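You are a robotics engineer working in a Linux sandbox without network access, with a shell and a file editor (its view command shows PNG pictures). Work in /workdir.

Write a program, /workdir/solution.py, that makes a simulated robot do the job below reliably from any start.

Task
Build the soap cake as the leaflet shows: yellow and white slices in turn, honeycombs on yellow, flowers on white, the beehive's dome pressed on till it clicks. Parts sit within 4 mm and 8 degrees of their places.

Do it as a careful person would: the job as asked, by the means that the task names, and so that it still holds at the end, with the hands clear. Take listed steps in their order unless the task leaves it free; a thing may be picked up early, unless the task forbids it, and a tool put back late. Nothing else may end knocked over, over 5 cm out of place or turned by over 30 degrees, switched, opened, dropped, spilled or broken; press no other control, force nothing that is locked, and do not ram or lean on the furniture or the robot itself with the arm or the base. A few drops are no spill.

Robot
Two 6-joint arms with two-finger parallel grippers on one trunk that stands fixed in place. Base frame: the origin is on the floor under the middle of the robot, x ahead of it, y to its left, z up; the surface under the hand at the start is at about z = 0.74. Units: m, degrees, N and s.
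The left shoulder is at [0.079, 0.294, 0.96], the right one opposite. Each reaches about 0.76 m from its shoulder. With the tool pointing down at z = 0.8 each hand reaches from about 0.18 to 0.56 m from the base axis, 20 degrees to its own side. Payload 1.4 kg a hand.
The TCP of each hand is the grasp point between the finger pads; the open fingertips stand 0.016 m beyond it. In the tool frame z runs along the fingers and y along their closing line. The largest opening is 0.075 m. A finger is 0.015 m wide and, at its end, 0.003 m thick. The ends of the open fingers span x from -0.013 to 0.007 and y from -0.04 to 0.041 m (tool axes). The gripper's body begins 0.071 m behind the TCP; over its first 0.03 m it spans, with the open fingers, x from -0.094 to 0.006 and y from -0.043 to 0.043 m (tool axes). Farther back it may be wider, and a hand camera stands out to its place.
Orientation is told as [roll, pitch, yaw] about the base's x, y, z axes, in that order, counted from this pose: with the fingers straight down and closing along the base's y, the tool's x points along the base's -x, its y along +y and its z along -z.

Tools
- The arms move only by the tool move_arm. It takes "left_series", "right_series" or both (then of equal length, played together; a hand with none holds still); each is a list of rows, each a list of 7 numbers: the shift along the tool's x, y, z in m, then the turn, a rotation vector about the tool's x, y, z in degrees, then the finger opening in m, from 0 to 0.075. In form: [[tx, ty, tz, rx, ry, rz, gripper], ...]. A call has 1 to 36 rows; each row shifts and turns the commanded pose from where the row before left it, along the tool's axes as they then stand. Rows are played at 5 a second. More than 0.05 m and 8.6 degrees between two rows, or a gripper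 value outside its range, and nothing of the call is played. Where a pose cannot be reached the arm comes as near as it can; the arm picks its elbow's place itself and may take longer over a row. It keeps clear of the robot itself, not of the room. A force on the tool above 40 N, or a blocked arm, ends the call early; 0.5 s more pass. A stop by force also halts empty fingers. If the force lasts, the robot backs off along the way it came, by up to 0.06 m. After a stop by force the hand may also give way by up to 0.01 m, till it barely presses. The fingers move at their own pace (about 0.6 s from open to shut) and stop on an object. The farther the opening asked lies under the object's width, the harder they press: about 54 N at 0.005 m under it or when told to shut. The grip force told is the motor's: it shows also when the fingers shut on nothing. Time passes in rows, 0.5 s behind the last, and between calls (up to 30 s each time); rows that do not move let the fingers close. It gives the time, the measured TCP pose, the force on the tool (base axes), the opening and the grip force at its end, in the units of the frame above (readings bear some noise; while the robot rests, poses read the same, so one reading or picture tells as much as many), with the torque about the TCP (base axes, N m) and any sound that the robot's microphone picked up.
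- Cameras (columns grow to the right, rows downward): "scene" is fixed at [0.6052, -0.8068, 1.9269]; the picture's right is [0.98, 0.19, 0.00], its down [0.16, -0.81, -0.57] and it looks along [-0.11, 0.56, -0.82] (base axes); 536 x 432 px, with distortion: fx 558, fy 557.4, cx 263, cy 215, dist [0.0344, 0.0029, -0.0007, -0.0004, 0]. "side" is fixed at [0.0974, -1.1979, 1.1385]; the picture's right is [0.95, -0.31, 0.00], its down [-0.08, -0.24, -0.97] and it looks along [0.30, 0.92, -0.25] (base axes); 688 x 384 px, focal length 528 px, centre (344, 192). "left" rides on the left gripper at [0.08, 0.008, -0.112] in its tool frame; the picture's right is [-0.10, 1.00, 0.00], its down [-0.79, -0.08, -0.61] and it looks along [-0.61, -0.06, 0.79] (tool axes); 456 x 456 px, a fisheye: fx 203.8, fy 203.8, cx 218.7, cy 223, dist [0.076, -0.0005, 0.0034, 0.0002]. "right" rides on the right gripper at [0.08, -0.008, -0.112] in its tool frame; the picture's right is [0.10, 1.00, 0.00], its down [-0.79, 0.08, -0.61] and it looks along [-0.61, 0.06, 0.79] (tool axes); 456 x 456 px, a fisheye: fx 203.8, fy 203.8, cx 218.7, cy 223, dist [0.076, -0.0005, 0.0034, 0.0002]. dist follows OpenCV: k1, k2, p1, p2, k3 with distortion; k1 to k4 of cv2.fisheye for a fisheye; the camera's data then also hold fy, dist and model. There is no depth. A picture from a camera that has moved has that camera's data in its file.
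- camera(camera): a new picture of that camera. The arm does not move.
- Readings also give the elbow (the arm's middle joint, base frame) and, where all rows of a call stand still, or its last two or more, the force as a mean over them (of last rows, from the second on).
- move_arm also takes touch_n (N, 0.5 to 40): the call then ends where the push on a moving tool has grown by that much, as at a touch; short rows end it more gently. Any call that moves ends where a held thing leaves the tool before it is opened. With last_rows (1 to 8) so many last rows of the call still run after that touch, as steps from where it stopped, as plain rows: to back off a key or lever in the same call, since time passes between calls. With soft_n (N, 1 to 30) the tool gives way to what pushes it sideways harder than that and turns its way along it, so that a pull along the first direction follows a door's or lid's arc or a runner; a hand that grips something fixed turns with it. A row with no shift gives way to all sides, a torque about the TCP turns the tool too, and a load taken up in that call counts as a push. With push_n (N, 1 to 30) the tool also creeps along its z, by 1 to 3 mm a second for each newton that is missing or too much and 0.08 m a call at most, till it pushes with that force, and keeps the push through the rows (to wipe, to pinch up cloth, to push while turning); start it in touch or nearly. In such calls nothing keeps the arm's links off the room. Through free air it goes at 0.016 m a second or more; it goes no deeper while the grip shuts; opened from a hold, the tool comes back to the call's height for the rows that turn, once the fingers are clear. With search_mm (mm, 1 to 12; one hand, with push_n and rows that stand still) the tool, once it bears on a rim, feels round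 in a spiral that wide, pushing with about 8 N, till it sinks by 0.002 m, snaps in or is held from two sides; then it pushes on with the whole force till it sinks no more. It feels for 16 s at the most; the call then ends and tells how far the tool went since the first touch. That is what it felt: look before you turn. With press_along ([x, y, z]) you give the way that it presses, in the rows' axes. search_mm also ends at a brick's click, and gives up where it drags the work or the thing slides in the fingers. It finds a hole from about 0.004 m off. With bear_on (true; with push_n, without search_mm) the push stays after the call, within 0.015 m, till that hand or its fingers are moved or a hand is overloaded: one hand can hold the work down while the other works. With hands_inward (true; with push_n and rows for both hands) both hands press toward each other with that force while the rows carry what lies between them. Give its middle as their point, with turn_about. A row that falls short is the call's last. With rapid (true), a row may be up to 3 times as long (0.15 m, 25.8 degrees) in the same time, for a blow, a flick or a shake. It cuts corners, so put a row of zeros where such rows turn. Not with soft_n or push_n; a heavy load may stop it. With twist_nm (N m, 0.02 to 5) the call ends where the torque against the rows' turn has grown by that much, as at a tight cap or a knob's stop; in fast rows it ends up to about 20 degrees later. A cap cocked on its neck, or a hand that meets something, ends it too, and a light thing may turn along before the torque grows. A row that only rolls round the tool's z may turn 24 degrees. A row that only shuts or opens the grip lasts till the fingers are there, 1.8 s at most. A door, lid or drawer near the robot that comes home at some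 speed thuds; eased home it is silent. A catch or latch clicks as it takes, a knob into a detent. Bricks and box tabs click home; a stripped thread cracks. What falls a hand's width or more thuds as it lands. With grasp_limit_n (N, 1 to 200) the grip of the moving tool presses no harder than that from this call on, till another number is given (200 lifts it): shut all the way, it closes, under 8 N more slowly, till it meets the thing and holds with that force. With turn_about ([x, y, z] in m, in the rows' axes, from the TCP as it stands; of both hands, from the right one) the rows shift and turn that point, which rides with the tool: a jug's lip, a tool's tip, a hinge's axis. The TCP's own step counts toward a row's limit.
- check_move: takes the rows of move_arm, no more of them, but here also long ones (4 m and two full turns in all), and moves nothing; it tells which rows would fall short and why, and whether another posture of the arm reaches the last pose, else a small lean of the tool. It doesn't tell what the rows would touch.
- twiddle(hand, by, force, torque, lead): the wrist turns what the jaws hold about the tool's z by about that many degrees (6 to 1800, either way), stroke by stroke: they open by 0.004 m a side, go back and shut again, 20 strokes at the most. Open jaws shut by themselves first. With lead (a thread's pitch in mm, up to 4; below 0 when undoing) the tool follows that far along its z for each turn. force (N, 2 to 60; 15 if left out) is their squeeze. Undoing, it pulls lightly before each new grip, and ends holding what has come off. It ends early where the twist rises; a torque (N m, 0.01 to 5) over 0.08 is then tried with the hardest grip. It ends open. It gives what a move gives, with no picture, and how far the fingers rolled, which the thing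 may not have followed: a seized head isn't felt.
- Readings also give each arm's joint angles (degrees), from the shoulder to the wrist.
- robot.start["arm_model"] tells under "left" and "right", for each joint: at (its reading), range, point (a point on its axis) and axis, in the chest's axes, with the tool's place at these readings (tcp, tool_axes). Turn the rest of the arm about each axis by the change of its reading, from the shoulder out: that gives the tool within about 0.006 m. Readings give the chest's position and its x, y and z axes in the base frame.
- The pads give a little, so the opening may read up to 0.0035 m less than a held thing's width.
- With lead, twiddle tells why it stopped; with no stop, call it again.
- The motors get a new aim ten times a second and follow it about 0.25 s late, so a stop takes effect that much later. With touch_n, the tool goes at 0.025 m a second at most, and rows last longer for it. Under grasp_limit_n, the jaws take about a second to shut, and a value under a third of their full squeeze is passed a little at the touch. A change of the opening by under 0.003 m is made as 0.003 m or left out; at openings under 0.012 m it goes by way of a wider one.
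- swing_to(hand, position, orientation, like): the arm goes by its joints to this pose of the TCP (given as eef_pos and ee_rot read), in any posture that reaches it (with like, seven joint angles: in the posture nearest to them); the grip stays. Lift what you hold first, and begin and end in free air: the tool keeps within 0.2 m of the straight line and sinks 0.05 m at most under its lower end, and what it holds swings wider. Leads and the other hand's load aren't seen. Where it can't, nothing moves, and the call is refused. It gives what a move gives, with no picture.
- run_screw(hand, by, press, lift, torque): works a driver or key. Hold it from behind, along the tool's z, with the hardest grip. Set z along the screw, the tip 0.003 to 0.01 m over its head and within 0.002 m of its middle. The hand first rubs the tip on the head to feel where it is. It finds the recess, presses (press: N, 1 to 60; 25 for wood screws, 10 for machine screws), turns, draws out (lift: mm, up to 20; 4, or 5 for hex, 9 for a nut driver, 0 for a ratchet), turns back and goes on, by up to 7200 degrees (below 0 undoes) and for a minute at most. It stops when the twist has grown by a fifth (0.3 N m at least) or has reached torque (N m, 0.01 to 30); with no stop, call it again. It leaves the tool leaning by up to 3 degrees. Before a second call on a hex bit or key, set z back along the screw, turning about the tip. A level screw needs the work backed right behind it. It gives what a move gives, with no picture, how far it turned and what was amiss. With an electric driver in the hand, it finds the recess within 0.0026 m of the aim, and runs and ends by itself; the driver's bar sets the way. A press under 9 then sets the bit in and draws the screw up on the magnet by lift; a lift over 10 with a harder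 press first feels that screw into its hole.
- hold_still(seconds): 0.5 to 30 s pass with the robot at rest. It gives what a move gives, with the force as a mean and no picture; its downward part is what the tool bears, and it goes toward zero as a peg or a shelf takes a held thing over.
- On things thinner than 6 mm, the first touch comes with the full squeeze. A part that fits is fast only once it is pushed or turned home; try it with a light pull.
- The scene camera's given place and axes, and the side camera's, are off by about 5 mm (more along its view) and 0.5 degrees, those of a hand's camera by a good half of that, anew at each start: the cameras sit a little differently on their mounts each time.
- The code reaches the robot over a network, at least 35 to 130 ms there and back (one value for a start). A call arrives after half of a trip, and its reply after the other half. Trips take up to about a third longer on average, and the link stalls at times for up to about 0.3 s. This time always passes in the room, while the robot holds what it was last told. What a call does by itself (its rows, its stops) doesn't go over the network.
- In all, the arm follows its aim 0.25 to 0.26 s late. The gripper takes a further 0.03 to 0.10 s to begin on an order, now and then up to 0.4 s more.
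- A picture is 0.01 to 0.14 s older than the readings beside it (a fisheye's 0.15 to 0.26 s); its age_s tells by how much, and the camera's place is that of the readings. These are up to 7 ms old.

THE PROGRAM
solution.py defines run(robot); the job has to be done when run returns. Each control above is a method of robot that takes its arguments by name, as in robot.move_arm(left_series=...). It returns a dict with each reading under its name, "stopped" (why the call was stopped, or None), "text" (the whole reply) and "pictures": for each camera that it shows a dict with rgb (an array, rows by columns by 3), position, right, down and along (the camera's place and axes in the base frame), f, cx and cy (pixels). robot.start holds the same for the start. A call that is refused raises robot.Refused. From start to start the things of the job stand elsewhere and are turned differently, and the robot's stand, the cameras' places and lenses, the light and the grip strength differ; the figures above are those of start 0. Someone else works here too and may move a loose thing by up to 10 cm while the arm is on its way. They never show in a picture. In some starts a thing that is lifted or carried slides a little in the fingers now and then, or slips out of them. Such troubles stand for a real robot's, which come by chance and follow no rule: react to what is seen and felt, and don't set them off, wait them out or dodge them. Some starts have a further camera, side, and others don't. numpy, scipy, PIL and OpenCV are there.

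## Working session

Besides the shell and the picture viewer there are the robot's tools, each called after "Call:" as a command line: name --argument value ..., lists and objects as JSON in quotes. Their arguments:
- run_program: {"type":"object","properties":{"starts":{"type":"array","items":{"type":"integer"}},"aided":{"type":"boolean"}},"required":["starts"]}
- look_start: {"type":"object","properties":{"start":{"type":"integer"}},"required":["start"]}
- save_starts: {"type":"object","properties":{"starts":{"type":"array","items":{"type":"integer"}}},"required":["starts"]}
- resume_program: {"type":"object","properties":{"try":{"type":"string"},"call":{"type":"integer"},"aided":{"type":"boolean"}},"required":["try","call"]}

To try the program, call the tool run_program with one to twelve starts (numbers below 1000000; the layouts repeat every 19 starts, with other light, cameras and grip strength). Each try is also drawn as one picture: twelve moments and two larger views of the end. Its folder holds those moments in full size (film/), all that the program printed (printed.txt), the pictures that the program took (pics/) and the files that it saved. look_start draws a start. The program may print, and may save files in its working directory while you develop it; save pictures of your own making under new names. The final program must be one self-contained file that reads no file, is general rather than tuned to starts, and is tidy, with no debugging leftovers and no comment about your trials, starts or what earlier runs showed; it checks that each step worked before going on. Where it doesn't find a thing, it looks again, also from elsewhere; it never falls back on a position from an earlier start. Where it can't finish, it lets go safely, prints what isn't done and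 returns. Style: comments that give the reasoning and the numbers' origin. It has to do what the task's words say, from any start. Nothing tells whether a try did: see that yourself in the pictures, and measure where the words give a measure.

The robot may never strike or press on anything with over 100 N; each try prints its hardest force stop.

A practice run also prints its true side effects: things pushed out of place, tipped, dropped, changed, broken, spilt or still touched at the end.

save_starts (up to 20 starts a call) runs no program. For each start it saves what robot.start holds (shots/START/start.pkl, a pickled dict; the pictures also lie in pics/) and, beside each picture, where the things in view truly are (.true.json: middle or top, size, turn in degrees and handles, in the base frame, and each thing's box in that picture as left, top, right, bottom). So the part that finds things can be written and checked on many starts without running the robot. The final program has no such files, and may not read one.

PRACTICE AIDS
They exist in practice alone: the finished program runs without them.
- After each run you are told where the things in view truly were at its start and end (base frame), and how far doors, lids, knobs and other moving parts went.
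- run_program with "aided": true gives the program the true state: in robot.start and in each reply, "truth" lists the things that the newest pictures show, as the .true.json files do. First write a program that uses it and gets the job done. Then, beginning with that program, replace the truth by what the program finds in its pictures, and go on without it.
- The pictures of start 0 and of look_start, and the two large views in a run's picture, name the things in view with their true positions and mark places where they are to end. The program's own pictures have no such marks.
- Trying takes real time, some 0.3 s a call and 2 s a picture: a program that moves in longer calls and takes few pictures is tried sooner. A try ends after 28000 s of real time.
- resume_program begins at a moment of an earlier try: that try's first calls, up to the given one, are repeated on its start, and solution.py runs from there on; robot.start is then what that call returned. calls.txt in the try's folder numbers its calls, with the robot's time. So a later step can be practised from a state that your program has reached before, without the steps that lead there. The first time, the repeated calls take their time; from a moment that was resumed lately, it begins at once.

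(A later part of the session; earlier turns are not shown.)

```bash
cd /workdir && cat src/00_head.py src/20_shapes.py src/22_parts.py src/23_kinds.py src/30_view.py
```

```text
"""Builds the soap cake: yellow and white slices in turn, the beehive with its dome clicked on,
then honeycombs on the yellow slices and flowers on the white ones, in the leaflet's order.

The pegs leave about 1.5 mm of room, but the arms are read several degrees wrong. So nothing rests
on the readings alone. The shape of each thing is laid over the hand cameras' pictures, and one
Kalman filter learns from that where the things are, how a held part sits in the fingers, and how
each arm is off. Every step is chosen anew from that belief, so a part that has slipped or has been
moved is simply looked for and fetched again.
"""
import contextlib
import copy
import functools
import itertools

import cv2
import numpy as np
from scipy.linalg import block_diag
from scipy.spatial import ConvexHull
from scipy.spatial.transform import Rotation

MM = 0.001
DEG = np.pi / 180
UP = np.array([0.0, 0.0, 1.0])
TABLE = 0.74            # height of the table top, from the task
MAT = 6 * MM            # thickness of the two green mats, measured in pictures
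OPEN = 0.075            # widest opening of the fingers, from the task


# ---------------------------------------------------------------------------------------------
# Shapes: the edges that a camera sees, and convex blocks that hide things and take up room.
# ---------------------------------------------------------------------------------------------

PLANES = 16     # every block is kept as this many planes, so that blocks can be stacked


class Blocks:
    """Convex blocks: the planes round each, a ball that holds each, and all their corners."""

    def __init__(self, planes, middles, radii, corners):
        self.planes, self.middles, self.radii, self.corners = planes, middles, radii, corners

    @staticmethod
    def around(point_sets):
        planes, middles, radii = [], [], []
        for points in point_sets:
            faces = np.unique(ConvexHull(points).equations.round(6), axis=0)
            planes.append(faces[np.arange(PLANES) % len(faces)])
            middles.append((points.min(0) + points.max(0)) / 2)
            radii.append(length(points - middles[-1]).max())
        return Blocks(np.array(planes), np.array(middles), np.array(radii), np.vstack(point_sets))

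    @staticmethod
    def joined(groups):
        return Blocks(*(np.concatenate([getattr(group, name) for group in groups])
                        for name in ("planes", "middles", "radii", "corners")))

    def placed(self, frame):
        return Blocks(self.planes @ inverse(frame), carry(frame, self.middles), self.radii,
                      carry(frame, self.corners))

    def hide(self, eye, points, margin):
        """For each point and block: does the block, widened by margin, lie before the point?"""
        hidden = np.zeros((len(points), len(self.radii)), bool)
        sight, far = unit(points - eye), length(points - eye)
        along = sight @ (self.middles - eye).T
        aside = length(self.middles - eye) ** 2 - along ** 2
        near = (aside < (self.radii + margin) ** 2) & (along - self.radii < far[:, None])
        ray, block = np.nonzero(near)
        planes = self.planes[block]
        height = planes[..., :3] @ eye + planes[..., 3] - margin * length(planes[..., :2])
        rate = (planes[..., :3] * sight[ray, None]).sum(-1) + 1e-12
        enters = np.where(rate < 0, -height / rate, 0).max(1)
        leaves = np.where(rate > 0, -height / rate, 9).min(1)
        hidden[ray, block] = enters < np.minimum(leaves, far[ray] - 2 * margin - MM)
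        return hidden

    def clearance(self, points, enough=20 * MM):
        """Least distance from the points to any block (below zero inside), up to `enough`."""
        rough = length(points[:, None] - self.middles) - self.radii
        point, block = np.nonzero(rough < enough)
        planes = self.planes[block]
        heights = (planes[..., :3] * points[point, None]).sum(-1) + planes[..., 3]
        return heights.max(1).min(initial=enough)

    def gap_to(self, body, frame):
        """Least distance to a body (a shape or the gripper) in this pose, up to 20 mm."""
        return min(self.clearance(carry(frame, body.skin)),
                   body.blocks.clearance(carry(inverse(frame), self.corners)))


def prism(outline, low, high):
    return np.array([[x, y, z] for x, y in outline for z in (low, high)], float)


class Shape:
    """Edge samples and blocks of one kind of thing. Sizes are given in mm."""
    SPACING = 2.5       # about 3 pixels at the distance of the fingertips
    CREASE = 52 * DEG   # blunter edges show only where they form the outline

    def __init__(self):
        self.samples, self.corners = [], []

    def line(self, start, end, faces=None, need=1, ridge=False, own=-1):
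        """An edge between two faces. It shows when at least `need` of them face the camera; with
        need 0, when just one does. The block numbered `own` can't hide it."""
        start, end = np.asarray(start, float), np.asarray(end, float)
        faces = np.array([UP, -UP] if faces is None else faces)
        count = int(np.ceil(length(end - start) / self.SPACING))
        for step in range(count):
            point = start + (end - start) * (step + 0.5) / count
            self.samples.append(np.r_[point * MM, (end - start) * MM / count, faces.ravel(),
                                      need, ridge, own])
        return self

    def loft(self, outline, profile, own):
        """The outline, scaled and raised along a profile of (scale, height) pairs."""
        rings = np.array([np.c_[outline * scale, np.full(len(outline), height)]
                          for scale, height in profile])
        ahead = np.roll(rings, -1, 1)
        faces = unit(np.cross(ahead[1:] - rings[:-1], rings[1:] - ahead[:-1]))

        def edge(start, end, left, right):
            sharp = left @ right < np.cos(self.CREASE)
            hollow = np.cross(left, right) @ (end - start) < 0
            if sharp or not hollow and left @ right < 0.9999:
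                self.line(start, end, [left, right], sharp * (1 + hollow), own=own)

        for band, corner in itertools.product(range(len(faces)), range(len(outline))):
            edge(rings[band, corner], rings[band + 1, corner],
                 faces[band, corner - 1], faces[band, corner])
            if band:
                edge(rings[band, corner], ahead[band, corner],
                     faces[band, corner], faces[band - 1, corner])
        return self

    def lathe(self, profile, count=32):
        widest = max(radius for radius, _ in profile)
        self.block(circle(12) * widest * 1.02, profile[0][1], profile[-1][1])
        return self.loft(circle(count), profile, own=len(self.corners) - 1)

    def peg(self, radius, foot, top, tip, taper):
        """Over its last `taper` it narrows to the radius `tip`."""
        return self.lathe([(radius, foot), (radius, top - taper), (tip, top), (0, top)], 12)

    def mark(self, outline, height):
        """An outline drawn on the top face."""
        for start, end in zip(outline, np.roll(outline, -1, 0)):
            self.line([*start, height], [*end, height], [UP, UP], own=0)
        return self

    def block(self, outline, low, high):
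        self.corners.append(prism(outline, low, high) * MM)
        return self

    def done(self, crispness=1.0):
        """Blurred double edges and soft creases lower a right fit's score by `crispness`."""
        self.crispness = crispness
        data = np.array(self.samples)
        self.points, self.steps, self.left, self.right = np.split(data[:, :12], 4, 1)
        self.need, self.ridge, self.own = data[:, 12], data[:, 13] > 0, data[:, 14].astype(int)
        self.blocks = Blocks.around(self.corners) if self.corners else None
        self.skin, self.height = self.points[::5], self.points[:, 2].max()
        return self


# ---------------------------------------------------------------------------------------------
# The things of the job. Their sizes (mm) are measured by fitting them to close pictures. Each has
# its origin at its foot, under its peg or hole.
# ---------------------------------------------------------------------------------------------

BORE = circle(12) * 3.45    # the hole by which rings, honeycombs and flowers go on a peg
# A slice seen from above: from its narrow end to its arc, 85 mm from the middle of the cake.
WEDGE = np.vstack([[-30.9, -10.05],
                   polar(85, np.linspace(-1, 1, 9) * np.arcsin(30.4 / 85)) - [61.1, 0],
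                   [-30.9, 10.05]])


def slab(height):
    return [(0, 0), (1, 0), (1, height), (0, height)]


def pillow(radius, low, high, inward, upward):
    """Profile of a disc whose two edges are rounded by so much."""
    arc = polar(1.0, np.linspace(0, np.pi / 2, 4)) * [inward, upward] - [inward, upward]
    return [(0, low), *(arc[::-1] * [1, -1] + [radius, low]), *(arc + [radius, high]), (0, high)]


def plate_shape():
    """A dish with a low rim, a peg for the hive, and eight gold ribs between the slices' places."""
    profile = [(0, 0), (100.4, 0), (100.9, 19), (88.8, 19), (88.8, 14), (0, 14)]
    shape = Shape().block(circle(12) * 102, 0, 14).loft(circle(96), profile, own=0)
    shape.peg(5.08, 14, 24.3, 3.17, 6)
    for way in circle(8, np.pi / 8):
        shape.line([*way * 39, 15.8], [*way * 86, 15.8], ridge=True, own=0)
    for one, other in zip(circle(12), np.roll(circle(12), 1, 0)):
        shape.block([one * 92, one * 103, other * 92, other * 103], 14, 19)
    return shape.done(0.88)


def slice_shape():
    shape = Shape().block(WEDGE, 0, 40.4).loft(WEDGE, slab(40.4), own=0)
    return shape.peg(3.1, 40.4, 54, 1.65, 3).done()


def hive_shape():
    """Four tiers, and the long peg that takes the rings and the dome."""
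    shape = Shape()
    for low in (0, 15, 30, 45):
        shape.lathe(pillow(26.6, low, low + 15, 2.0, 4.7))
    return shape.peg(3.1, 60, 96.8, 1.9, 3).done(0.78)


def ring_shape(radius, inward, upward):
    return Shape().lathe(pillow(radius, 0, 14, inward, upward)).mark(BORE, 14).done()


def dome_shape():
    cap = polar(1.0, np.linspace(0, np.pi / 2, 8)) * [13.5, 11.9] + [0, 8.2]
    return Shape().lathe([(0, 0), (11.1, 0), (13.05, 2.5), *cap]).done()


def comb_shape():
    """A hexagon with six shallow cells in its top."""
    shape = Shape().block(circle(6) * 17, 0, 13.8).loft(circle(6) * 17, slab(13.8), own=0)
    for way in circle(6):
        cell = way * 10.2 + circle(6) * 4.1
        for start, end, outward in zip(cell, np.roll(cell, -1, 0), circle(6, np.pi / 6)):
            for side, height in ((1, 13.8), (-1, 12.75)):
                shape.line([*start, height], [*end, height], [UP, [*outward * side, 0]], 2, own=0)
    return shape.mark(BORE, 13.8).done()


def flower_shape():
    """Eight round petals of 4.9 mm radius, with their middles 11.4 mm out."""
    angles = np.arange(48) * np.pi / 24
    along, aside = polar(11.4, wrapped(angles, np.pi / 4)).T
    outline = polar(along + np.sqrt(4.9 ** 2 - aside ** 2), angles)
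    shape = Shape().block(circle(8) * 17, 0, 13)
    shape.loft(outline, [(0, 0), (1, 0), (1, 11.4), (0.91, 13), (0, 13)], own=0)
    return shape.mark(BORE, 13).done(0.8)


def leaflet_shape():
    """A board that leans back, with its origin in the middle of its lower edge."""
    corners = np.array([(0, -210, 3), (0, 210, 3), (139, 210, 264), (139, -210, 264)], float)
    shape = Shape()
    shape.corners.append(np.vstack([corners, corners * [1, 1, 0]]) * MM)
    for start, end in zip(corners, np.roll(corners, 1, 0)):
        shape.line(start, end, own=0)
    return shape.done()


class Kind:
    """A kind of thing: how many there are, the turn (degrees) after which one looks the same (0:
    it is round), the outline and height (mm) of its top face, and that face's tint. A tint is the
    logarithm of red over green and of green over blue, less the same for the grey table."""

    def __init__(self, name, count, shape, period, rim, top, tint):
        self.name, self.count, self.shape, self.period = name, count, shape, period * DEG
        self.rim, self.top, self.tint = rim * MM, top * MM, np.array(tint)
        self.inner, self.outer = length(self.rim).min(), length(shape.points[:, :2]).max()

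    def likeness(self, tints):
        """From 0 to 1. Glare bleaches a tint down to half; its hue stays within 4 degrees."""
        share = np.clip(tints @ self.tint / (self.tint @ self.tint), 0.55, 1.25)
        off = length(tints - share[..., None] * self.tint) / (0.02 + 0.05 * length(self.tint))
        return np.exp(-0.5 * off ** 2, dtype=np.float32)


def traced(corners, count=36):
    """Points evenly along a polygon."""
    corners = np.vstack([corners, corners[:1]])
    way = np.r_[0, np.cumsum(length(np.diff(corners, axis=0)))]
    at = (np.arange(count) + 0.5) / count * way[-1]
    return np.stack([np.interp(at, way, corners[:, axis]) for axis in (0, 1)], 1)


SLICE = slice_shape()
HONEY = (0.33, 0.63)        # the tints are measured in pictures, too
PLATE = Kind("plate", 1, plate_shape(), 45, circle(64) * 89, 19, (-0.02, -0.02))
YELLOW = Kind("yellow slice", 4, SLICE, 360, traced(WEDGE), 40.4, (0.18, 0.82))
WHITE = Kind("white slice", 4, SLICE, 360, traced(WEDGE), 40.4, (0.06, 0.12))
HIVE = Kind("hive base", 1, hive_shape(), 0, circle(24) * 25, 60, HONEY)
BIG_RING = Kind("big ring", 1, ring_shape(23.7, 2.3, 4.8), 0, circle(24) * 23, 14, HONEY)
SMALL_RING = Kind("small ring", 1, ring_shape(18.6, 2.2, 4.6), 0, circle(24) * 18, 14, HONEY)
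DOME = Kind("dome", 1, dome_shape(), 0, circle(24) * 13.5, 11, HONEY)
COMB = Kind("honeycomb", 4, comb_shape(), 60, circle(24) * 15.5, 13.5, (0.33, 0.38))
FLOWER = Kind("flower", 4, flower_shape(), 45, circle(24) * 15, 13, (0.49, -0.09))
LEAFLET = Kind("leaflet", 1, leaflet_shape(), 360, circle(24) * 10, 260, (0.03, 0.05))
PARTS = [YELLOW, WHITE, HIVE, BIG_RING, SMALL_RING, DOME, COMB, FLOWER]     # the leaflet's order


# ---------------------------------------------------------------------------------------------
# Pictures from the hand cameras
# ---------------------------------------------------------------------------------------------

class View:
    """One fisheye picture, with maps of its edges. It is used up before its hand moves on."""
    ZOOM = 2        # edges are looked up in an enlarged picture, to find them between pixels

    def __init__(self, picture, hand):
        self.rgb, self.hand = picture["rgb"], hand
        self.focal = np.array([picture["f"], picture["fy"]])
        self.centre = np.array([picture["cx"], picture["cy"]])
        self.bulge = np.r_[picture["dist"][3::-1], 1.0]
        image = self.rgb.astype(np.float32) / 255
        self.colour = cv2.GaussianBlur(image, (0, 0), 0.8)
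        # The lens leaves the corners black; their border is no edge of any thing.
        lit = cv2.GaussianBlur(image.max(2), (0, 0), 1.0) > 0.035
        spans = cv2.convexHull(np.argwhere(lit)[:, ::-1].astype(np.int32))
        self.lit = cv2.erode(cv2.fillConvexPoly(np.zeros(lit.shape, np.uint8), spans, 1),
                             np.ones((11, 11), np.uint8), borderValue=0)
        large = cv2.resize(image, None, fx=self.ZOOM, fy=self.ZOOM, interpolation=cv2.INTER_CUBIC)
        large = cv2.GaussianBlur(large, (0, 0), 0.6 * self.ZOOM)
        across = cv2.Sobel(large, cv2.CV_32F, 1, 0, scale=self.ZOOM / 8)
        down = cv2.Sobel(large, cv2.CV_32F, 0, 1, scale=self.ZOOM / 8)
        gold = (large[..., 0] - large[..., 2]) / (large.sum(2) + 0.1)
        gold = cv2.GaussianBlur(gold, (0, 0), self.ZOOM) - cv2.blur(gold, (31, 31))
        self.maps = np.dstack([(across * across).sum(2), (across * down).sum(2),
                               (down * down).sum(2), gold])
        # Most of a picture is bare table, so the median slope is the camera's grain.
        slopes = np.sqrt(self.maps[::4, ::4, 0] + self.maps[::4, ::4, 2])
        self.grain = max(2.0 * np.median(slopes[self.lit[::2, ::2] > 0]), 0.008)

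    def tints(self):
        """Each pixel's tint. The table, which is grey and fills most of the view, is the zero."""
        tints = -np.diff(np.log(self.colour + 0.01), axis=2)
        grid = np.mgrid[0.2:0.66:0.01, -0.5:0.5:0.01, TABLE:1].reshape(3, -1).T
        pixels = self.project(grid)
        samples = self.look_up(tints, pixels)
        grey = (self.shows(pixels) & (pixels[:, 1] < 200) & (length(samples) < 0.15)
                & (self.look_up(self.colour, pixels)[:, 1] > 0.2))
        if grey.sum() > 100:
            self.hand.grey = np.median(samples[grey], 0)
        return tints - self.hand.grey

    @property
    def frame(self):
        return self.hand.camera

    @property
    def eye(self):
        return self.frame[:3, 3]

    def project(self, points):
        local = (points - self.eye) @ self.frame[:3, :3]
        off_axis = length(local[..., :2]) + 1e-12
        angle = np.arctan2(off_axis, local[..., 2])
        radius = angle * np.polyval(self.bulge, angle ** 2)
        return local[..., :2] * (radius / off_axis)[..., None] * self.focal + self.centre

    def shows(self, pixels):
        return self.look_up(self.lit, pixels, cv2.INTER_NEAREST) > 0

    @staticmethod
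    def look_up(image, pixels, method=cv2.INTER_LINEAR):
        grid = pixels.astype(np.float32).reshape(len(pixels), -1, 2)
        values = cv2.remap(image, grid, None, method)
        return values.reshape(pixels.shape[:-1] + image.shape[2:])

    def strength(self, pixels, normals, ridge):
        """How clear an edge with this normal (or a gold ridge) is at each pixel; 1 is faint."""
        xx, xy, yy, gold = np.moveaxis(self.look_up(self.maps, (pixels + 0.5) * self.ZOOM - 0.5),
                                       -1, 0)
        nx, ny = normals.astype(np.float32).T[..., None]
        across = np.maximum(xx * nx * nx + 2 * xy * nx * ny + yy * ny * ny, 0)
        step = np.sqrt(across) - 0.7 * np.sqrt(np.maximum(xx + yy - across, 0))
        return np.maximum(np.where(ridge[:, None], gold / 0.025, step / self.grain), 0)


class Outline:
    """The edge samples of a shape that a view should show."""
    WORTH = 10      # the errors of one edge's samples go together: so many count as independent
    BLUR = 0.25     # pixels, the error of such a sample

    def __init__(self, view, shape, frame, others=None):
        self.view, self.shape = view, shape
        eye = carry(inverse(frame), view.eye)
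        toward = unit(eye - shape.points)
        facing = np.stack([(toward * shape.left).sum(1), (toward * shape.right).sum(1)])
        count = (facing > 0).sum(0)
        keep = np.where(shape.need == 0, count == 1, count >= shape.need)
        keep &= (shape.need == 0) | (facing.max(0) > 0.12)      # not on a face seen edge-on
        if shape.blocks is not None:
            hidden = shape.blocks.hide(eye, shape.points[keep], 0.3 * MM)
            keep[keep] = ~(hidden & (shape.own[keep, None] != np.arange(hidden.shape[1]))).any(1)
        self.take(np.flatnonzero(keep), frame)
        self.whole = self.weights.sum()
        keep = view.shows(self.pixels) if len(self.index) else np.zeros(0, bool)
        if others is not None:
            keep &= ~others.hide(view.eye, carry(frame, self.points), 1.2 * MM).any(1)
        self.take(self.index[keep], frame)
        self.size = self.weights.sum()      # length in pixels

    def take(self, index, frame):
        self.index, self.points = index, self.shape.points[index]
        self.ridge = self.shape.ridge[index]
        self.place(frame)

    def place(self, frame):
        self.world = carry(frame, self.points)
        self.pixels = self.view.project(self.world)
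        steps = self.view.project(self.world + self.shape.steps[self.index] @ frame[:3, :3].T)
        steps -= self.pixels
        self.weights = np.minimum(length(steps), 4.0)
        self.normals = unit(steps[:, ::-1] * [-1, 1])

    def scores(self, shifts):
        """Share of the outline that meets an edge, for each shift in the picture."""
        some = slice(None, None, 1 + len(self.index) // 200)
        strength = self.view.strength(self.pixels[some, None] + shifts, self.normals[some],
                                      self.ridge[some])
        return self.weights[some] @ (strength / (1 + strength)) / self.weights[some].sum()

    def gaps(self, reach):
        """Distance (pixels) from each sample to the likeliest edge, and how clear that is."""
        steps = np.arange(-np.ceil(2.5 * reach + 1), np.ceil(2.5 * reach + 1) + 0.1, 0.5)
        strength = self.view.strength(
            self.pixels[:, None] + self.normals[:, None] * steps[:, None], self.normals, self.ridge)
        before, here, after = strength[:, :-2], strength[:, 1:-1], strength[:, 2:]
        clear = ((here > before) & (here >= after)) * here ** 2 / (1 + here ** 2)
        best = (clear * np.exp(-0.5 * (steps[1:-1] / reach) ** 2)).argmax(1)
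        pick = np.arange(len(best)), best
        bend = np.minimum(before[pick] - 2 * here[pick] + after[pick], -1e-6)
        between = np.clip(0.25 * (before[pick] - after[pick]) / bend, -0.25, 0.25)
        return steps[best + 1] + between, clear[pick]

    def rates(self, origin):
        """Pixels that each sample moves along its normal for a twist at the origin."""
        moved = self.view.project(self.world[:, None] + np.eye(3) * 1e-5) - self.pixels[:, None]
        slope = (moved * self.normals[:, None]).sum(-1) / 1e-5
        return np.hstack([np.cross(self.world - origin, slope), slope])


class Fit:
    """Lays a shape over a picture, starting from a pose with a known doubt (6 x 6 covariance).
    Gives the twist to the best pose, what the picture tells about it, and a score from 0 to 1."""

    def __init__(self, view, shape, frame, doubt, others=None, period=2 * np.pi):
        self.view, self.shape, self.start, self.others = view, shape, frame, others
        self.doubt = doubt + np.diag([0.2 * DEG] * 3 + [0.2 * MM] * 3) ** 2
        self.twist, self.score, self.size, self.share = np.zeros(6), 0.0, 0.0, 0.0
        self.frame, self.oddness, self.outline = frame, 0.0, None
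        outline = Outline(view, shape, frame, others)
        if outline.size > 20:
            self.search(outline, period)
            self.refine()

    def search(self, outline, period):
        """Tries all shifts in the picture that are within the doubt, for a row of turns about the
        vertical and then for a row of distances. A step moves the rim by 3 or 1.5 pixels."""
        view, middle = self.view, outline.world.mean(0)
        rates = (view.project(middle + np.eye(3) * 1e-5) - view.project(middle)).T / 1e-5
        rates = rates @ lever(middle - self.start[:3, 3])[3:]
        scatter = rates @ self.doubt @ rates.T + 0.5 * np.eye(2)
        reach = np.minimum(np.ceil(3.5 * np.sqrt(np.diag(scatter))), 22)
        shifts = np.stack(np.meshgrid(*(np.arange(-r, r + 1) for r in reach)), -1).reshape(-1, 2)
        oddness = (shifts @ np.linalg.inv(scatter) * shifts).sum(1)
        shifts, oddness = shifts[oddness < 14], oddness[oddness < 14]
        follows = self.doubt @ rates.T @ np.linalg.inv(scatter - 0.4 * np.eye(2))

        def tried(twist, odd):
            moved = outline if not twist.any() else Outline(
                view, self.shape, nudged(self.start, twist), self.others)
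            scores = (moved.scores(shifts) if moved.size > 20 else 0) - 0.006 * (oddness + odd)
            return scores.max(), twist, odd, shifts[scores.argmax()]

        def best_of(twist, odd, step, deviation, most):
            count = int(min(3 * deviation, most) + 0.4)
            return max((tried(twist + step * k, odd + (k / deviation) ** 2)
                        for k in range(-count, count + 1)), key=lambda entry: entry[0])

        span = np.ptp(outline.pixels, axis=0).max()
        yaw, farther = min(9 * DEG, 6 / span), np.r_[0, 0, 0, middle - view.eye] * 3 / span
        best = best_of(np.zeros(6), 0, np.eye(6)[2] * yaw, np.sqrt(self.doubt[2, 2]) / yaw,
                       period / 2 / yaw)
        deviation = (farther @ np.linalg.solve(self.doubt, farther)) ** -0.5
        if deviation > 0.2:
            best = best_of(*best[1:3], farther, deviation, 4)
        self.twist = best[1] + follows @ best[3]

    def paint(self, kind):
        """How well the inside of the outline has the kind's tint, on the whole."""
        middle = self.outline.pixels.mean(0)
        inside = middle + (self.outline.pixels - middle) * np.array([0.45, 0.8])[:, None, None]
        return kind.likeness(self.view.look_up(self.view.tints, inside).mean((0, 1)))

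    def refine(self):
        prior = np.linalg.inv(self.doubt)
        for step, reach in enumerate((2.0, 1.5, 1.2, 1.0, 0.8, 0.8, 0.8)):
            self.frame = nudged(self.start, self.twist)
            if step in (0, 3):
                outline = Outline(self.view, self.shape, self.frame, self.others)
                if outline.size < 20:
                    return
            outline.place(self.frame)
            gaps, clear = outline.gaps(reach)
            weights = outline.weights * clear / (1 + (gaps / (0.6 * reach)) ** 2) ** 2
            # Long outlines have more independent stretches, about as the root of their length.
            weights *= outline.WORTH / outline.BLUR ** 2 / np.sqrt(150 * outline.size)
            rates = outline.rates(self.frame[:3, 3])
            self.information = rates.T * weights @ rates
            self.pull = rates.T @ (weights * gaps) + self.information @ self.twist
            self.twist = np.linalg.solve(self.information + prior, self.pull)
        self.frame, self.outline = nudged(self.start, self.twist), outline
        self.size, self.share = outline.size, outline.size / outline.whole
        self.score = np.average(clear * np.exp(-gaps ** 2), weights=outline.weights)
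        self.score /= self.shape.crispness
        self.oddness = self.twist @ prior @ self.twist
```

```bash
cd /workdir && cat src/35_topmap.py src/40_belief.py src/60_scene.py
```

```text
class TopMap:
    """A picture redrawn as a map of one level above the table. A top face on that level has its
    true outline there, wherever it lies, so that it can be looked for by sliding that outline."""
    STEP = 2 * MM

    def __init__(self, view, level, middle, screens):
        # Only steep sights are of use, and the table reaches about 0.6 m to each side of the plate.
        self.view, self.screens = view, screens
        reach = 1.6 * (view.eye[2] - level)
        xs = np.arange(max(view.eye[0] - reach, 0.12), min(view.eye[0] + reach, 0.88), self.STEP)
        ys = np.arange(view.eye[1] - reach, view.eye[1] + reach, self.STEP)
        self.points = np.stack(np.meshgrid(xs, ys, [level], indexing="ij"), -1)[:, :, 0]
        pixels = view.project(self.points)
        colour = view.look_up(view.colour, pixels)
        self.usable = (view.shows(pixels) & (length(self.points - view.eye) < 1.2 * reach)
                       & (np.abs(self.points[..., 1] - middle) < 0.62))
        self.tints = view.look_up(view.tints, pixels)
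        along_x, along_y = (cv2.Sobel(colour, cv2.CV_32F, 1 - axis, axis, scale=1 / 8)
                            for axis in (1, 0))
        self.edges = []
        for x, y in circle(16)[:8].astype(np.float32):
            step = length(along_x * x + along_y * y) - 0.7 * length(along_y * x - along_x * y)
            step = np.maximum(cv2.dilate(step, np.ones((2, 2), np.uint8)), 0) / view.grain
            self.edges.append(np.pad(step / (1 + step) * self.usable, 60))
        self.edges = np.array(self.edges)

    def likely_places(self, kind, most=6):
        """Middles and yaws of the top faces that match best in tint and outline."""
        likeness = kind.likeness(self.tints)
        if kind is HIVE:    # its top hardly stands out from its side, but its side is tall
            for depth in (0.03, 0.055):
                pixels = self.view.project(self.points - UP * depth)
                likeness *= kind.likeness(self.view.look_up(self.view.tints, pixels))
        likeness = cv2.GaussianBlur(likeness, (0, 0), 0.4 * kind.inner / self.STEP)
        rows, columns = np.nonzero(self.usable & ((likeness > 0.3) | (kind is PLATE)))
        if not len(rows):
            return
        yaws = np.arange(0, 360, 10) * DEG if kind.period > np.pi else [0.0]
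        shares = np.zeros((len(yaws), len(rows)), np.float32)
        start = np.ravel_multi_index((0, rows + 60, columns + 60), self.edges.shape)
        for share, yaw in zip(shares, yaws):
            rim = kind.rim @ turn(UP * yaw)[:2, :2].T
            run = np.roll(rim, -1, 0) - np.roll(rim, 1, 0)
            normals = np.round(np.arctan2(-run[:, 0], run[:, 1]) / (np.pi / 8)).astype(int) % 8
            offsets = np.c_[normals, np.round(rim / self.STEP).astype(int)] @ self.edges.strides
            for offset in offsets // self.edges.itemsize:
                share += self.edges.take(start + offset) / len(rim)
        scores = shares.max(0) * (1 if kind is PLATE else likeness[rows, columns] ** 0.25)
        if kind is HIVE:
            scores = likeness[rows, columns]
        points = self.points[rows, columns]
        while most and scores.max() > 0.3:
            best = scores.argmax()
            scores[length(points - points[best]) < 0.9 * kind.inner] = 0
            inside = points[best] + 8 * MM * unit(points[best] - self.view.eye)
            if not self.screens.hide(self.view.eye, inside[None], MM).any():
                most -= 1
                yield points[best], yaws[shares[:, best].argmax()]


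# ---------------------------------------------------------------------------------------------
# What is believed about the arms and the things: one Kalman filter over all of them
# ---------------------------------------------------------------------------------------------

class Belief:
    """The joint covariance. Each member owns a slot of it and takes its own corrections."""

    def __init__(self):
        self.covariance, self.members = np.zeros((0, 0)), []

    def add(self, member, doubt):
        member.slot = slice(len(self.covariance), len(self.covariance) + len(doubt))
        self.covariance = block_diag(self.covariance, doubt)
        self.members.append(member)

    def rates(self, member, own):
        """Rates over the whole state, from those over one member's slot."""
        result = np.zeros((len(own), len(self.covariance)))
        result[:, member.slot] = own
        return result

    def doubt(self, rates):
        return rates @ self.covariance @ rates.T

    def restate(self, member, rates, noise):
        """The member's errors become these sums of the present errors, and some noise."""
        self.covariance[member.slot] = rates @ self.covariance
        self.covariance[:, member.slot] = self.covariance @ rates.T
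        self.covariance[member.slot, member.slot] += noise

    def loosen(self, member, noise):
        self.covariance[member.slot, member.slot] += noise

    def fuse(self, rates, information, pull):
        """Takes in a measurement given as its information and information times its value."""
        cross = self.covariance @ rates.T
        gain = cross @ np.linalg.inv(np.eye(len(rates)) + information @ rates @ cross)
        self.covariance -= gain @ information @ cross.T
        self.covariance = (self.covariance + self.covariance.T) / 2
        step = gain @ pull
        for member in self.members:
            member.correct(step[member.slot])

    def insist(self, rates, gaps, deviations):
        """Takes in that these sums of errors equal the gaps."""
        weights = np.ones(len(rates)) / np.square(deviations)
        self.fuse(rates, np.diag(weights), weights * gaps)


class Linkage:
    """Where an arm truly is, given its readings. Each joint is off by a fixed angle, by giving
    under its load, by play toward the side it last came from, and by a rest that changes as it
    turns. The arm's base and the camera on the hand are off by a twist each."""
    JOINTS, REST, BASE, MOUNT = slice(0, 24), slice(18, 24), slice(24, 30), slice(30, 36)
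    REST_SIZE = 0.12 * DEG      # what stays unexplained when many pictures of the plate are fitted

    def __init__(self, belief, start, side):
        self.belief, self.side = belief, side
        model, picture = start["arm_model"][side], start["pictures"][side]
        chest = pose(start["chest position"], squared(start["chest axes"]))
        self.told_base = chest @ pose([*model["point"][0][:2], 0])
        told_tool = pose(start[side + "_eef_pos"], chest[:3, :3] @ squared(model["tool_axes"]))
        self.told_mount = inverse(told_tool) @ self.told_camera(picture)
        self.figures, self.came_from, self.told = np.zeros(36), np.zeros(6), told_tool
        self.angles = backward(inverse(self.told_base) @ told_tool)
        # The task gives 2 to 6 degrees for the whole arm, and 3 mm and 0.3 degrees for the camera.
        joints = np.r_[[2.0] * 6, 0, 0.2, 0.3, 0.8, 0.8, 0, [0.1] * 6, [0.12] * 6] * DEG
        belief.add(self, block_diag(np.diag(joints ** 2), spread(0.6, 3), spread(0.4, 3)))
        self.refresh()

    @staticmethod
    def told_camera(picture):
        return pose(picture["position"], squared([picture[k] for k in ("right", "down", "along")]))

    def joint_rates(self, angles):
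        loads = weight_torques(*forward(angles))
        return np.hstack([np.eye(6), np.diag(loads), np.diag(self.came_from), np.eye(6)])

    def refresh(self):
        joint_rates = self.joint_rates(self.angles)
        tool, points, axes = forward(self.angles + joint_rates @ self.figures[self.JOINTS])
        self.base = nudged(self.told_base, self.figures[self.BASE])
        self.mount = nudged(self.told_mount, self.figures[self.MOUNT])
        self.tool = self.base @ tool
        self.camera = self.tool @ self.mount
        twists = twist_axes(self.base[:3, :3]) @ joint_twists(points, axes, tool[:3, 3])
        self.own_rates = np.hstack([twists @ joint_rates,
                                    lever(self.tool[:3, 3] - self.base[:3, 3]), np.zeros((6, 6))])

    def correct(self, step):
        self.figures += step
        self.refresh()

    def take_reading(self, told_tool):
        angles = backward(inverse(self.told_base) @ told_tool)
        moved, self.angles, self.told = angles - self.angles, angles, told_tool
        self.came_from = np.clip(self.came_from + moved / (0.15 * DEG), -1, 1)
        kept = np.ones(36)
        kept[self.REST] = np.exp(-np.abs(moved) / (15 * DEG)
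                                 - 0.05 * np.minimum(np.abs(moved) / (0.3 * DEG), 1))
        self.figures *= kept
        self.belief.restate(self, self.belief.rates(self, np.diag(kept)),
                            np.diag((1 - kept ** 2) * self.REST_SIZE ** 2))
        self.refresh()

    def loosen(self):
        """In some postures the rest is larger, up to a few mm at the hand."""
        noise = np.zeros(36)
        noise[self.REST] = (2 * self.REST_SIZE) ** 2
        self.belief.loosen(self, np.diag(noise))

    def tool_rates(self, at):
        """Twist of a point that rides on the tool, for each error of the state."""
        return self.belief.rates(self, lever(at - self.tool[:3, 3]) @ self.own_rates)

    def camera_rates(self, at):
        mount = np.zeros((6, 36))
        mount[:, self.MOUNT] = lever(at - self.camera[:3, 3]) @ twist_axes(self.tool[:3, :3])
        return self.tool_rates(at) + self.belief.rates(self, mount)

    def told_for(self, tool):
        """The pose that the robot will read when the tool truly has this pose."""
        true = angles = backward(inverse(self.base) @ tool)
        for _ in range(2):
            angles = true - self.joint_rates(angles) @ self.figures[self.JOINTS]
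        return self.told_base @ forward(angles)[0]

    def slack(self, tools):
        """Least angle that any joint has left to its stop; below zero out of reach."""
        angles = backward(inverse(self.base) @ tools) - self.figures[:6]
        # Near the stretched arm the elbow hardly moves the hand: 12 degrees are its last 3 mm.
        low = JOINT_LOW + [0, 0, 12 * DEG, 0, 0, 0]
        return np.minimum(angles - low, JOINT_HIGH - angles).min(-1)


class Thing:
    """A thing of the job. While a hand holds it, its pose is kept in the tool's frame."""
    SHOVE = spread([4, 4, 8], [4, 4, 3])        # how far a standing thing may get by a touch
    SLIDE = spread(5, [1.5, 1.5, 4])            # a held thing slides mainly downward

    def __init__(self, belief, kind, frame, doubt):
        self.belief, self.kind, self.local, self.holder = belief, kind, frame, None
        self.trust = 0      # pictures that showed it again, less those that should have
        self.seen = None    # the last view that showed it
        self.seated, self.clicked = False, False
        self.play = None    # how far it can still move on its seat
        belief.add(self, doubt)

    @property
    def frame(self):
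        return self.local if self.holder is None else self.holder.tool @ self.local

    @property
    def position(self):
        return self.frame[:3, 3]

    def correct(self, step):
        self.local = nudged(self.local, step)

    def rates(self):
        if self.holder is None:
            return self.belief.rates(self, np.eye(6))
        return (self.belief.rates(self, twist_axes(self.holder.tool[:3, :3]))
                + self.holder.tool_rates(self.position))

    def loosen(self, noise):
        """It may have moved by itself, by this much (in base axes)."""
        axes = twist_axes(np.eye(3) if self.holder is None else self.holder.tool[:3, :3])
        self.belief.loosen(self, axes.T @ noise @ axes)

    def pass_to(self, holder, noise):
        """From now on it rides with this hand (None: it stands), give or take the noise."""
        frame, rates = self.frame, self.rates()
        if holder is not None:
            rates = twist_axes(holder.tool[:3, :3].T) @ (rates - holder.tool_rates(self.position))
            frame = inverse(holder.tool) @ frame
        self.local, self.holder = frame, holder
        self.belief.restate(self, rates, noise)


class Swell:
    """The share by which a kind of thing looks larger than its shape, and so nearer than it is.
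    Without it, many like pictures of one thing would make a wrong distance seem certain."""

    def __init__(self, belief, kind):
        self.share = 0.0
        belief.add(self, np.eye(1) * (0.15 * MM / kind.inner) ** 2)

    def correct(self, step):
        self.share += step[0]


# ---------------------------------------------------------------------------------------------
# Following things in pictures
# ---------------------------------------------------------------------------------------------

def box(*ranges):
    return np.array(list(itertools.product(*ranges)), float)


# The robot's stand overhangs the table's near edge (measured in pictures).
STAND = Blocks.around([box((-0.2, 0.164), (-0.46, 0.46), (0.795, 0.865))]
                      + [box((0, 0.13), (y - 0.06, y + 0.06), (0.86, 1.0)) for y in (-0.3, 0.3)])


class Scene:
    """All things that are known, and what each picture does to them."""
    GOOD = 0.55     # right fits score 0.65 to 0.95, fits to the wrong edges mostly under 0.45

    def __init__(self, robot):
        self.belief, self.things, self.mats = Belief(), [], np.zeros((0, 3))
        self.hands = [Hand(self.belief, robot, side) for side in ("left", "right")]
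        self.swells = {kind: Swell(self.belief, kind) for kind in [PLATE] + PARTS}
        self.plate, self.leaflet, self.middle = None, None, 0.0
        self.losses = []        # places from which something has gone
        self.mishaps = []       # hands, and poses in which they have failed

    def of_kind(self, kind):
        return [thing for thing in self.things if thing.kind is kind]

    def lacking(self):
        return [kind for kind in PARTS
                if sum(thing.trust > 0 for thing in self.of_kind(kind)) < kind.count]

    def cake(self):
        return [thing for thing in self.things if thing.seated]

    def solids(self, but):
        return [STAND] + [thing.kind.shape.blocks.placed(thing.frame)
                          for thing in self.things if thing is not but]

    def screens(self, hand, but=None):
        """All that can hide something from this hand's camera."""
        return Blocks.joined(self.solids(but) + [
            gripper(round(other.width / MM), other is not hand).blocks.placed(other.tool)
            for other in self.hands])

    def obstacles(self, but=None):
        """The things, the table, and the walls behind it and to its left (measured in pictures)."""
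        return Blocks.joined(self.solids(but) + [Blocks.around([
            box((0, 1), (-1, 1), (0.6, TABLE - MM)), box((0.91, 1), (-1, 1), (0.6, 1.5)),
            box((0, 1), (self.middle + 0.64, 1), (0.6, 1.5))])])

    def accept(self, fit, rates):
        """Blur and shading shift an edge by a part of a pixel, and alike in every picture. That
        bounds what one fit can tell, most of all about distance, which it takes from size."""
        sight = fit.frame[:3, 3] - fit.view.eye
        pixel, span = length(sight) / fit.view.focal[0], np.ptp(fit.outline.pixels, axis=0).max()
        bias = block_diag(np.eye(3) * (0.4 / span) ** 2,
                          np.eye(3) * (0.15 * pixel) ** 2
                          + np.outer(sight, sight) * (0.3 / span) ** 2)
        damping = np.linalg.inv(np.eye(6) + fit.information @ bias)
        self.belief.fuse(rates, damping @ fit.information, damping @ fit.pull)

    def match_fingers(self, view):
        """The fingers show where the camera sits on the hand."""
        hand = view.hand
        rates = hand.tool_rates(hand.tool[:3, 3]) - hand.camera_rates(hand.tool[:3, 3])
        fit = Fit(view, finger_outline(round(hand.width / MM, 1)), hand.tool,
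                  self.belief.doubt(rates))
        if fit.score > 0.65:
            self.accept(fit, rates)

    def fit(self, view, thing, more=0.0):
        """Fits a thing where it is expected, with some more doubt if asked; changes nothing."""
        swell, toward = self.swells[thing.kind], view.eye - thing.position
        rates = (thing.rates() - view.hand.camera_rates(thing.position)
                 + self.belief.rates(swell, np.r_[0, 0, 0, toward][:, None]))
        fit = Fit(view, thing.kind.shape, shifted(thing.frame, toward * swell.share),
                  self.belief.doubt(rates) + more, self.screens(view.hand, thing),
                  thing.kind.period)
        fit.rates = rates
        return fit

    def loosen_cake(self, noise):
        """The plate may have been moved, with all that sits on it."""
        ways = sum(self.belief.rates(thing, lever(thing.position - self.plate.position).T)
                   for thing in self.cake())
        self.belief.covariance += ways.T @ noise @ ways

    def unsettle(self, thing, hand):
        """A thing is seen out of place. The other things in view will tell what has moved."""
        if thing.holder:
            return thing.loosen(Thing.SLIDE)
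        hand.loosen()
        if thing.seated:
            self.loosen_cake(spread([0, 0, 0.7], [1.5, 1.5, 0]))
        thing.loosen(thing.play if thing.seated else Thing.SHOVE)

    def follow(self, view, thing):
        """Corrects the belief by a thing's outline; if that isn't there, looks a little around.
        Tells how much trust it loses by not being there."""
        fit = self.fit(view, thing)
        if fit.share < 0.3:
            return 0
        # The hive's parts can't leave their pegs, and once stacked they hardly stand out.
        stacked = thing.seated and not thing.kind.period
        if not stacked and (thing.holder or fit.score < 0.72 or fit.oddness > 20):
            wide = self.fit(view, thing, Thing.SLIDE if thing.holder else Thing.SHOVE)
            margin = -0.02 if fit.oddness > 20 else 0.12 if thing.seated else 0.07
            if wide.share > 0.4 and wide.score > max(fit.score + margin, 0.65):
                self.unsettle(thing, view.hand)
                fit = wide
        clear = fit.share > 0.6 and not thing.holder
        paint = 0.0 if thing is self.plate else fit.paint(thing.kind)
        if clear and not thing.seated and paint < 0.3 * max(map(fit.paint, PARTS)) - 0.03:
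            return 2
        if fit.score > self.GOOD and fit.oddness < 30:
            self.accept(fit, fit.rates)
            thing.trust, thing.seen = min(thing.trust + 1, 4), view
            return 0
        if thing.holder:
            self.regain(view, thing, fit.score)
        gone = fit.score < 0.35 and paint < 0.15
        if thing.seated:        # from aside the cake's parts hide and shade each other
            return 2 * (clear and gone and not stacked and unit(view.eye - thing.position)[2] > 0.7)
        return clear * (5 if gone else 1)

    def regain(self, view, thing, score):
        """A knock swings a held thing about the line between the pads, maybe far."""
        before, choices = thing.local, []
        for angle in np.r_[-40:0:8, 8:41:8] * DEG:
            thing.local = pose(PINCH, turn([0, angle, 0])) @ pose(-PINCH) @ before
            choices.append((self.fit(view, thing, Thing.SLIDE), thing.local))
        fit, thing.local = max(choices, key=lambda choice: choice[0].score)
        if fit.share > 0.5 and fit.score > max(score + 0.15, 0.65):
            thing.loosen(Thing.SLIDE)
            self.accept(fit, fit.rates)
            thing.seen = view
        else:
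            thing.local = before

    def ground(self, view, thing):
        """Takes in that a loose thing stands on the table or on a mat, unless it leans on a mat's
        edge. The round dome's lean can't be seen well, so there the colours round it decide."""
        around = view.project(thing.position + np.c_[circle(16), np.zeros(16)]
                              * (thing.kind.outer + 4 * MM))
        tints = view.look_up(view.tints, around)[view.shows(around)]
        green, grey = (tints[:, 0] < -0.15).any(), (length(tints) < 0.1).any()
        height = thing.position[2] - TABLE
        if green == grey:
            gap, most_gap, most_lean = MAT * (height > MAT / 2) - height, 1.5, 3.5
        else:
            gap, most_gap, most_lean = MAT * green - height, 5, 15 if thing.kind is DOME else 5
        lean, known = lean_of(thing.frame) / DEG, [0, 1, 5]     # of a twist: both leans, and height
        if lean < most_lean and abs(gap) < most_gap * MM:
            thing.loosen(spread([lean, lean, 0], 0))
            level = flat_pose(thing.position + UP * gap, yaw_of(thing.frame))
            self.belief.insist(thing.rates()[known], twist_between(thing.frame, level)[known],
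                               [0.3 * DEG, 0.3 * DEG, 0.2 * MM])

    def study(self, view):
        """Follows the known things in a picture, and looks for those that are lacking."""
        if view.hand.load is None:
            self.match_fingers(view)
        if not view.hand.tied:
            self.discover_plate(view)
        if not view.hand.tied:
            return
        near = [thing for thing in self.things
                if length(thing.position - view.eye) < 0.42 and thing is not self.leaflet]
        near.sort(key=lambda thing: (thing is not self.plate, -thing.trust,
                                     length(thing.position - view.eye)))
        doubts = [self.follow(view, thing) for thing in near]
        # What was missed may be found now that the other things have told where the camera is.
        doubts = [doubt and self.follow(view, thing) for thing, doubt in zip(near, doubts)]
        cake_seen = any(thing.seen is view for thing in self.cake())
        for thing, doubt in zip(near, doubts):
            if thing.seated and not cake_seen:      # then it is the plate that has gone
                self.plate.trust = -1 if doubt else self.plate.trust
            elif thing is not self.plate:
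                self.distrust(thing, doubt)
        if cake_seen:
            self.plate.trust = max(self.plate.trust, 1)
        if self.plate.trust < 0:
            self.discover_plate(view)
        if self.leaflet is None:
            self.discover_leaflet(view)
        if self.leaflet and self.lacking():
            self.admit(view, self.candidates(view, self.lacking(), TABLE + MAT / 2))
            self.note_mats(view)

    def distrust(self, thing, doubt):
        thing.trust -= doubt
        if thing.trust < 0 and not thing.holder and thing in self.things:
            self.things.remove(thing)
            self.losses += [thing.position] * (thing.seen is not None)

    def note_mats(self, view):
        """Green places under the camera. A part is not put down across a mat's edge."""
        grid = np.mgrid[-0.2:0.2:0.01, -0.2:0.2:0.01, 0:1].reshape(3, -1).T
        grid += [*view.eye[:2].round(2), TABLE + MAT]
        pixels = view.project(grid)
        green = view.shows(pixels) & (view.look_up(view.tints, pixels)[:, 0] < -0.15)
        self.mats = np.unique(np.vstack([self.mats, grid[green]]).round(3), axis=0)

    def candidates(self, view, kinds, floor):
        """A kind, a pose on this floor and its doubt for each top face that a picture shows."""
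        screens, maps = self.screens(view.hand, self.plate if PLATE in kinds else None), {}
        for kind in kinds:
            level = floor + round(kind.top / (20 * MM)) * 20 * MM - 3 * MM
            if view.eye[2] - level < 60 * MM:
                continue
            if level not in maps:
                maps[level] = TopMap(view, level, self.middle, screens)
            for top, yaw in maps[level].likely_places(kind, 2 if kind is PLATE else 6):
                sight = (top - view.eye) / (top - view.eye)[2]
                foot = top + sight * (floor + kind.top - level) - UP * kind.top
                # Its height under the camera is in doubt, and with it its place along the sight.
                height = min(self.belief.doubt(view.hand.camera_rates(foot))[5, 5], (8 * MM) ** 2)
                doubt = spread([4, 4, {0: 0.1, 360: 8}.get(round(kind.period / DEG), 60)],
                               np.array([1, 1, 0]) * (6 if kind in (PLATE, HIVE) else 2.5))
                doubt[3:, 3:] += np.outer(sight, sight) * (height + (3 * MM) ** 2)
                yield kind, flat_pose(foot, yaw), doubt

    def admit(self, view, candidates, share=0.7):
        """Makes things of the candidates that fit, the best first, where no other thing is."""
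        screens, found = self.screens(view.hand), []
        for kind, frame, doubt in candidates:
            fit = Fit(view, kind.shape, frame, doubt, screens, kind.period)
            if fit.score > self.GOOD + 0.05 and fit.share > share and fit.paint(kind) > 0.4:
                found.append((fit.score * fit.paint(kind) ** 0.3, fit, kind))
        for _, fit, kind in sorted(found, key=lambda entry: -entry[0]):
            gaps = [(thing.kind, fit.frame[:3, 3] - thing.position) for thing in self.things]
            if all(length(gap[:2]) > 0.8 * (other.inner + kind.inner)
                   or gap[2] > max(other.top - 9 * MM, 8 * MM) for other, gap in gaps):
                thing = Thing(self.belief, kind, fit.start, spread([5, 5, 60], [50, 50, 3]))
                self.accept(fit, thing.rates() - view.hand.camera_rates(thing.position))
                self.things.append(thing)

    def discover_plate(self, view):
        """Till an arm has seen the plate it may be 5 cm from where it is read, so several heights
        are tried. Once it has, a plate that shows elsewhere has been moved."""
        hand, screens = view.hand, self.screens(view.hand, self.plate)
        fits = [Fit(view, PLATE.shape, frame, doubt, screens, PLATE.period)
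                for rise in ([0] if hand.tied else range(-36, 37, 12))
                for _, frame, doubt in self.candidates(view, [PLATE], TABLE + rise * MM)]
        fits = [Fit(view, PLATE.shape, fit.frame, spread(3, 4), screens, PLATE.period)
                for fit in sorted(fits, key=lambda fit: -fit.score)[:4]]
        fits = [fit for fit in fits if fit.score > self.GOOD and fit.share > 0.4]
        if not fits:
            return
        seen = max(fits, key=lambda fit: fit.score * fit.share ** 0.3).frame
        if self.plate is None:
            self.plate = Thing(self.belief, PLATE, flat_pose([*seen[:2, 3], TABLE]),
                               spread([0.02, 0.02, 30], [100, 100, 0.1]))
            self.plate.seated, self.plate.play, self.middle = True, spread(0, 0), seen[1, 3]
            self.things.append(self.plate)
        elif hand.tied:
            self.loosen_cake(spread([0, 0, 15], [60, 60, 0]))
        # Its eight ribs look the same after each eighth of a turn.
        spin = yaw_of(self.plate.frame) - yaw_of(seen)
        seen = inverse(view.frame) @ seen @ flat_pose((0, 0, 0), spin - wrapped(spin, PLATE.period))
        for _ in range(2):
            self.belief.insist(self.plate.rates() - hand.camera_rates(self.plate.position),
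                               twist_between(self.plate.frame, view.frame @ seen),
                               [1.5 * DEG] * 3 + [3 * MM] * 3)
        hand.tied, self.plate.trust = True, 0
        self.follow(view, self.plate)

    def discover_leaflet(self, view):
        """It stands somewhere behind the plate. It matters as an obstacle, and because its
        drawings of the parts must not be taken for parts. The table is laid out about it."""
        foot, screens = self.plate.position, self.screens(view.hand)
        starts = [flat_pose(foot + [x, y, 0]) for x in np.arange(0.16, 0.31, 0.035)
                  for y in np.arange(-0.07, 0.08, 0.035)]
        outline = Outline(view, LEAFLET.shape, starts[len(starts) // 2], screens)
        if (outline.points[:, 2] < 0.01).sum() < 110 or length(foot - view.eye) > 0.4:
            return      # less than two thirds of its lower edge are in clear view
        fit = max((Fit(view, LEAFLET.shape, start, spread([0.3, 1, 2], [10, 10, 2]), screens)
                   for start in starts), key=lambda fit: fit.score * fit.size ** 0.7)
        if fit.score > 0.5:
            self.leaflet = Thing(self.belief, LEAFLET, fit.start, spread(20, 100))
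            fit.information, fit.pull = np.eye(6) * 1e6, fit.twist * 1e6
            self.accept(fit, self.leaflet.rates() - view.hand.camera_rates(self.leaflet.position))
            self.things.append(self.leaflet)
            self.middle = np.clip(foot[1], *self.leaflet.position[1] + np.array([-0.03, 0.03]))
```

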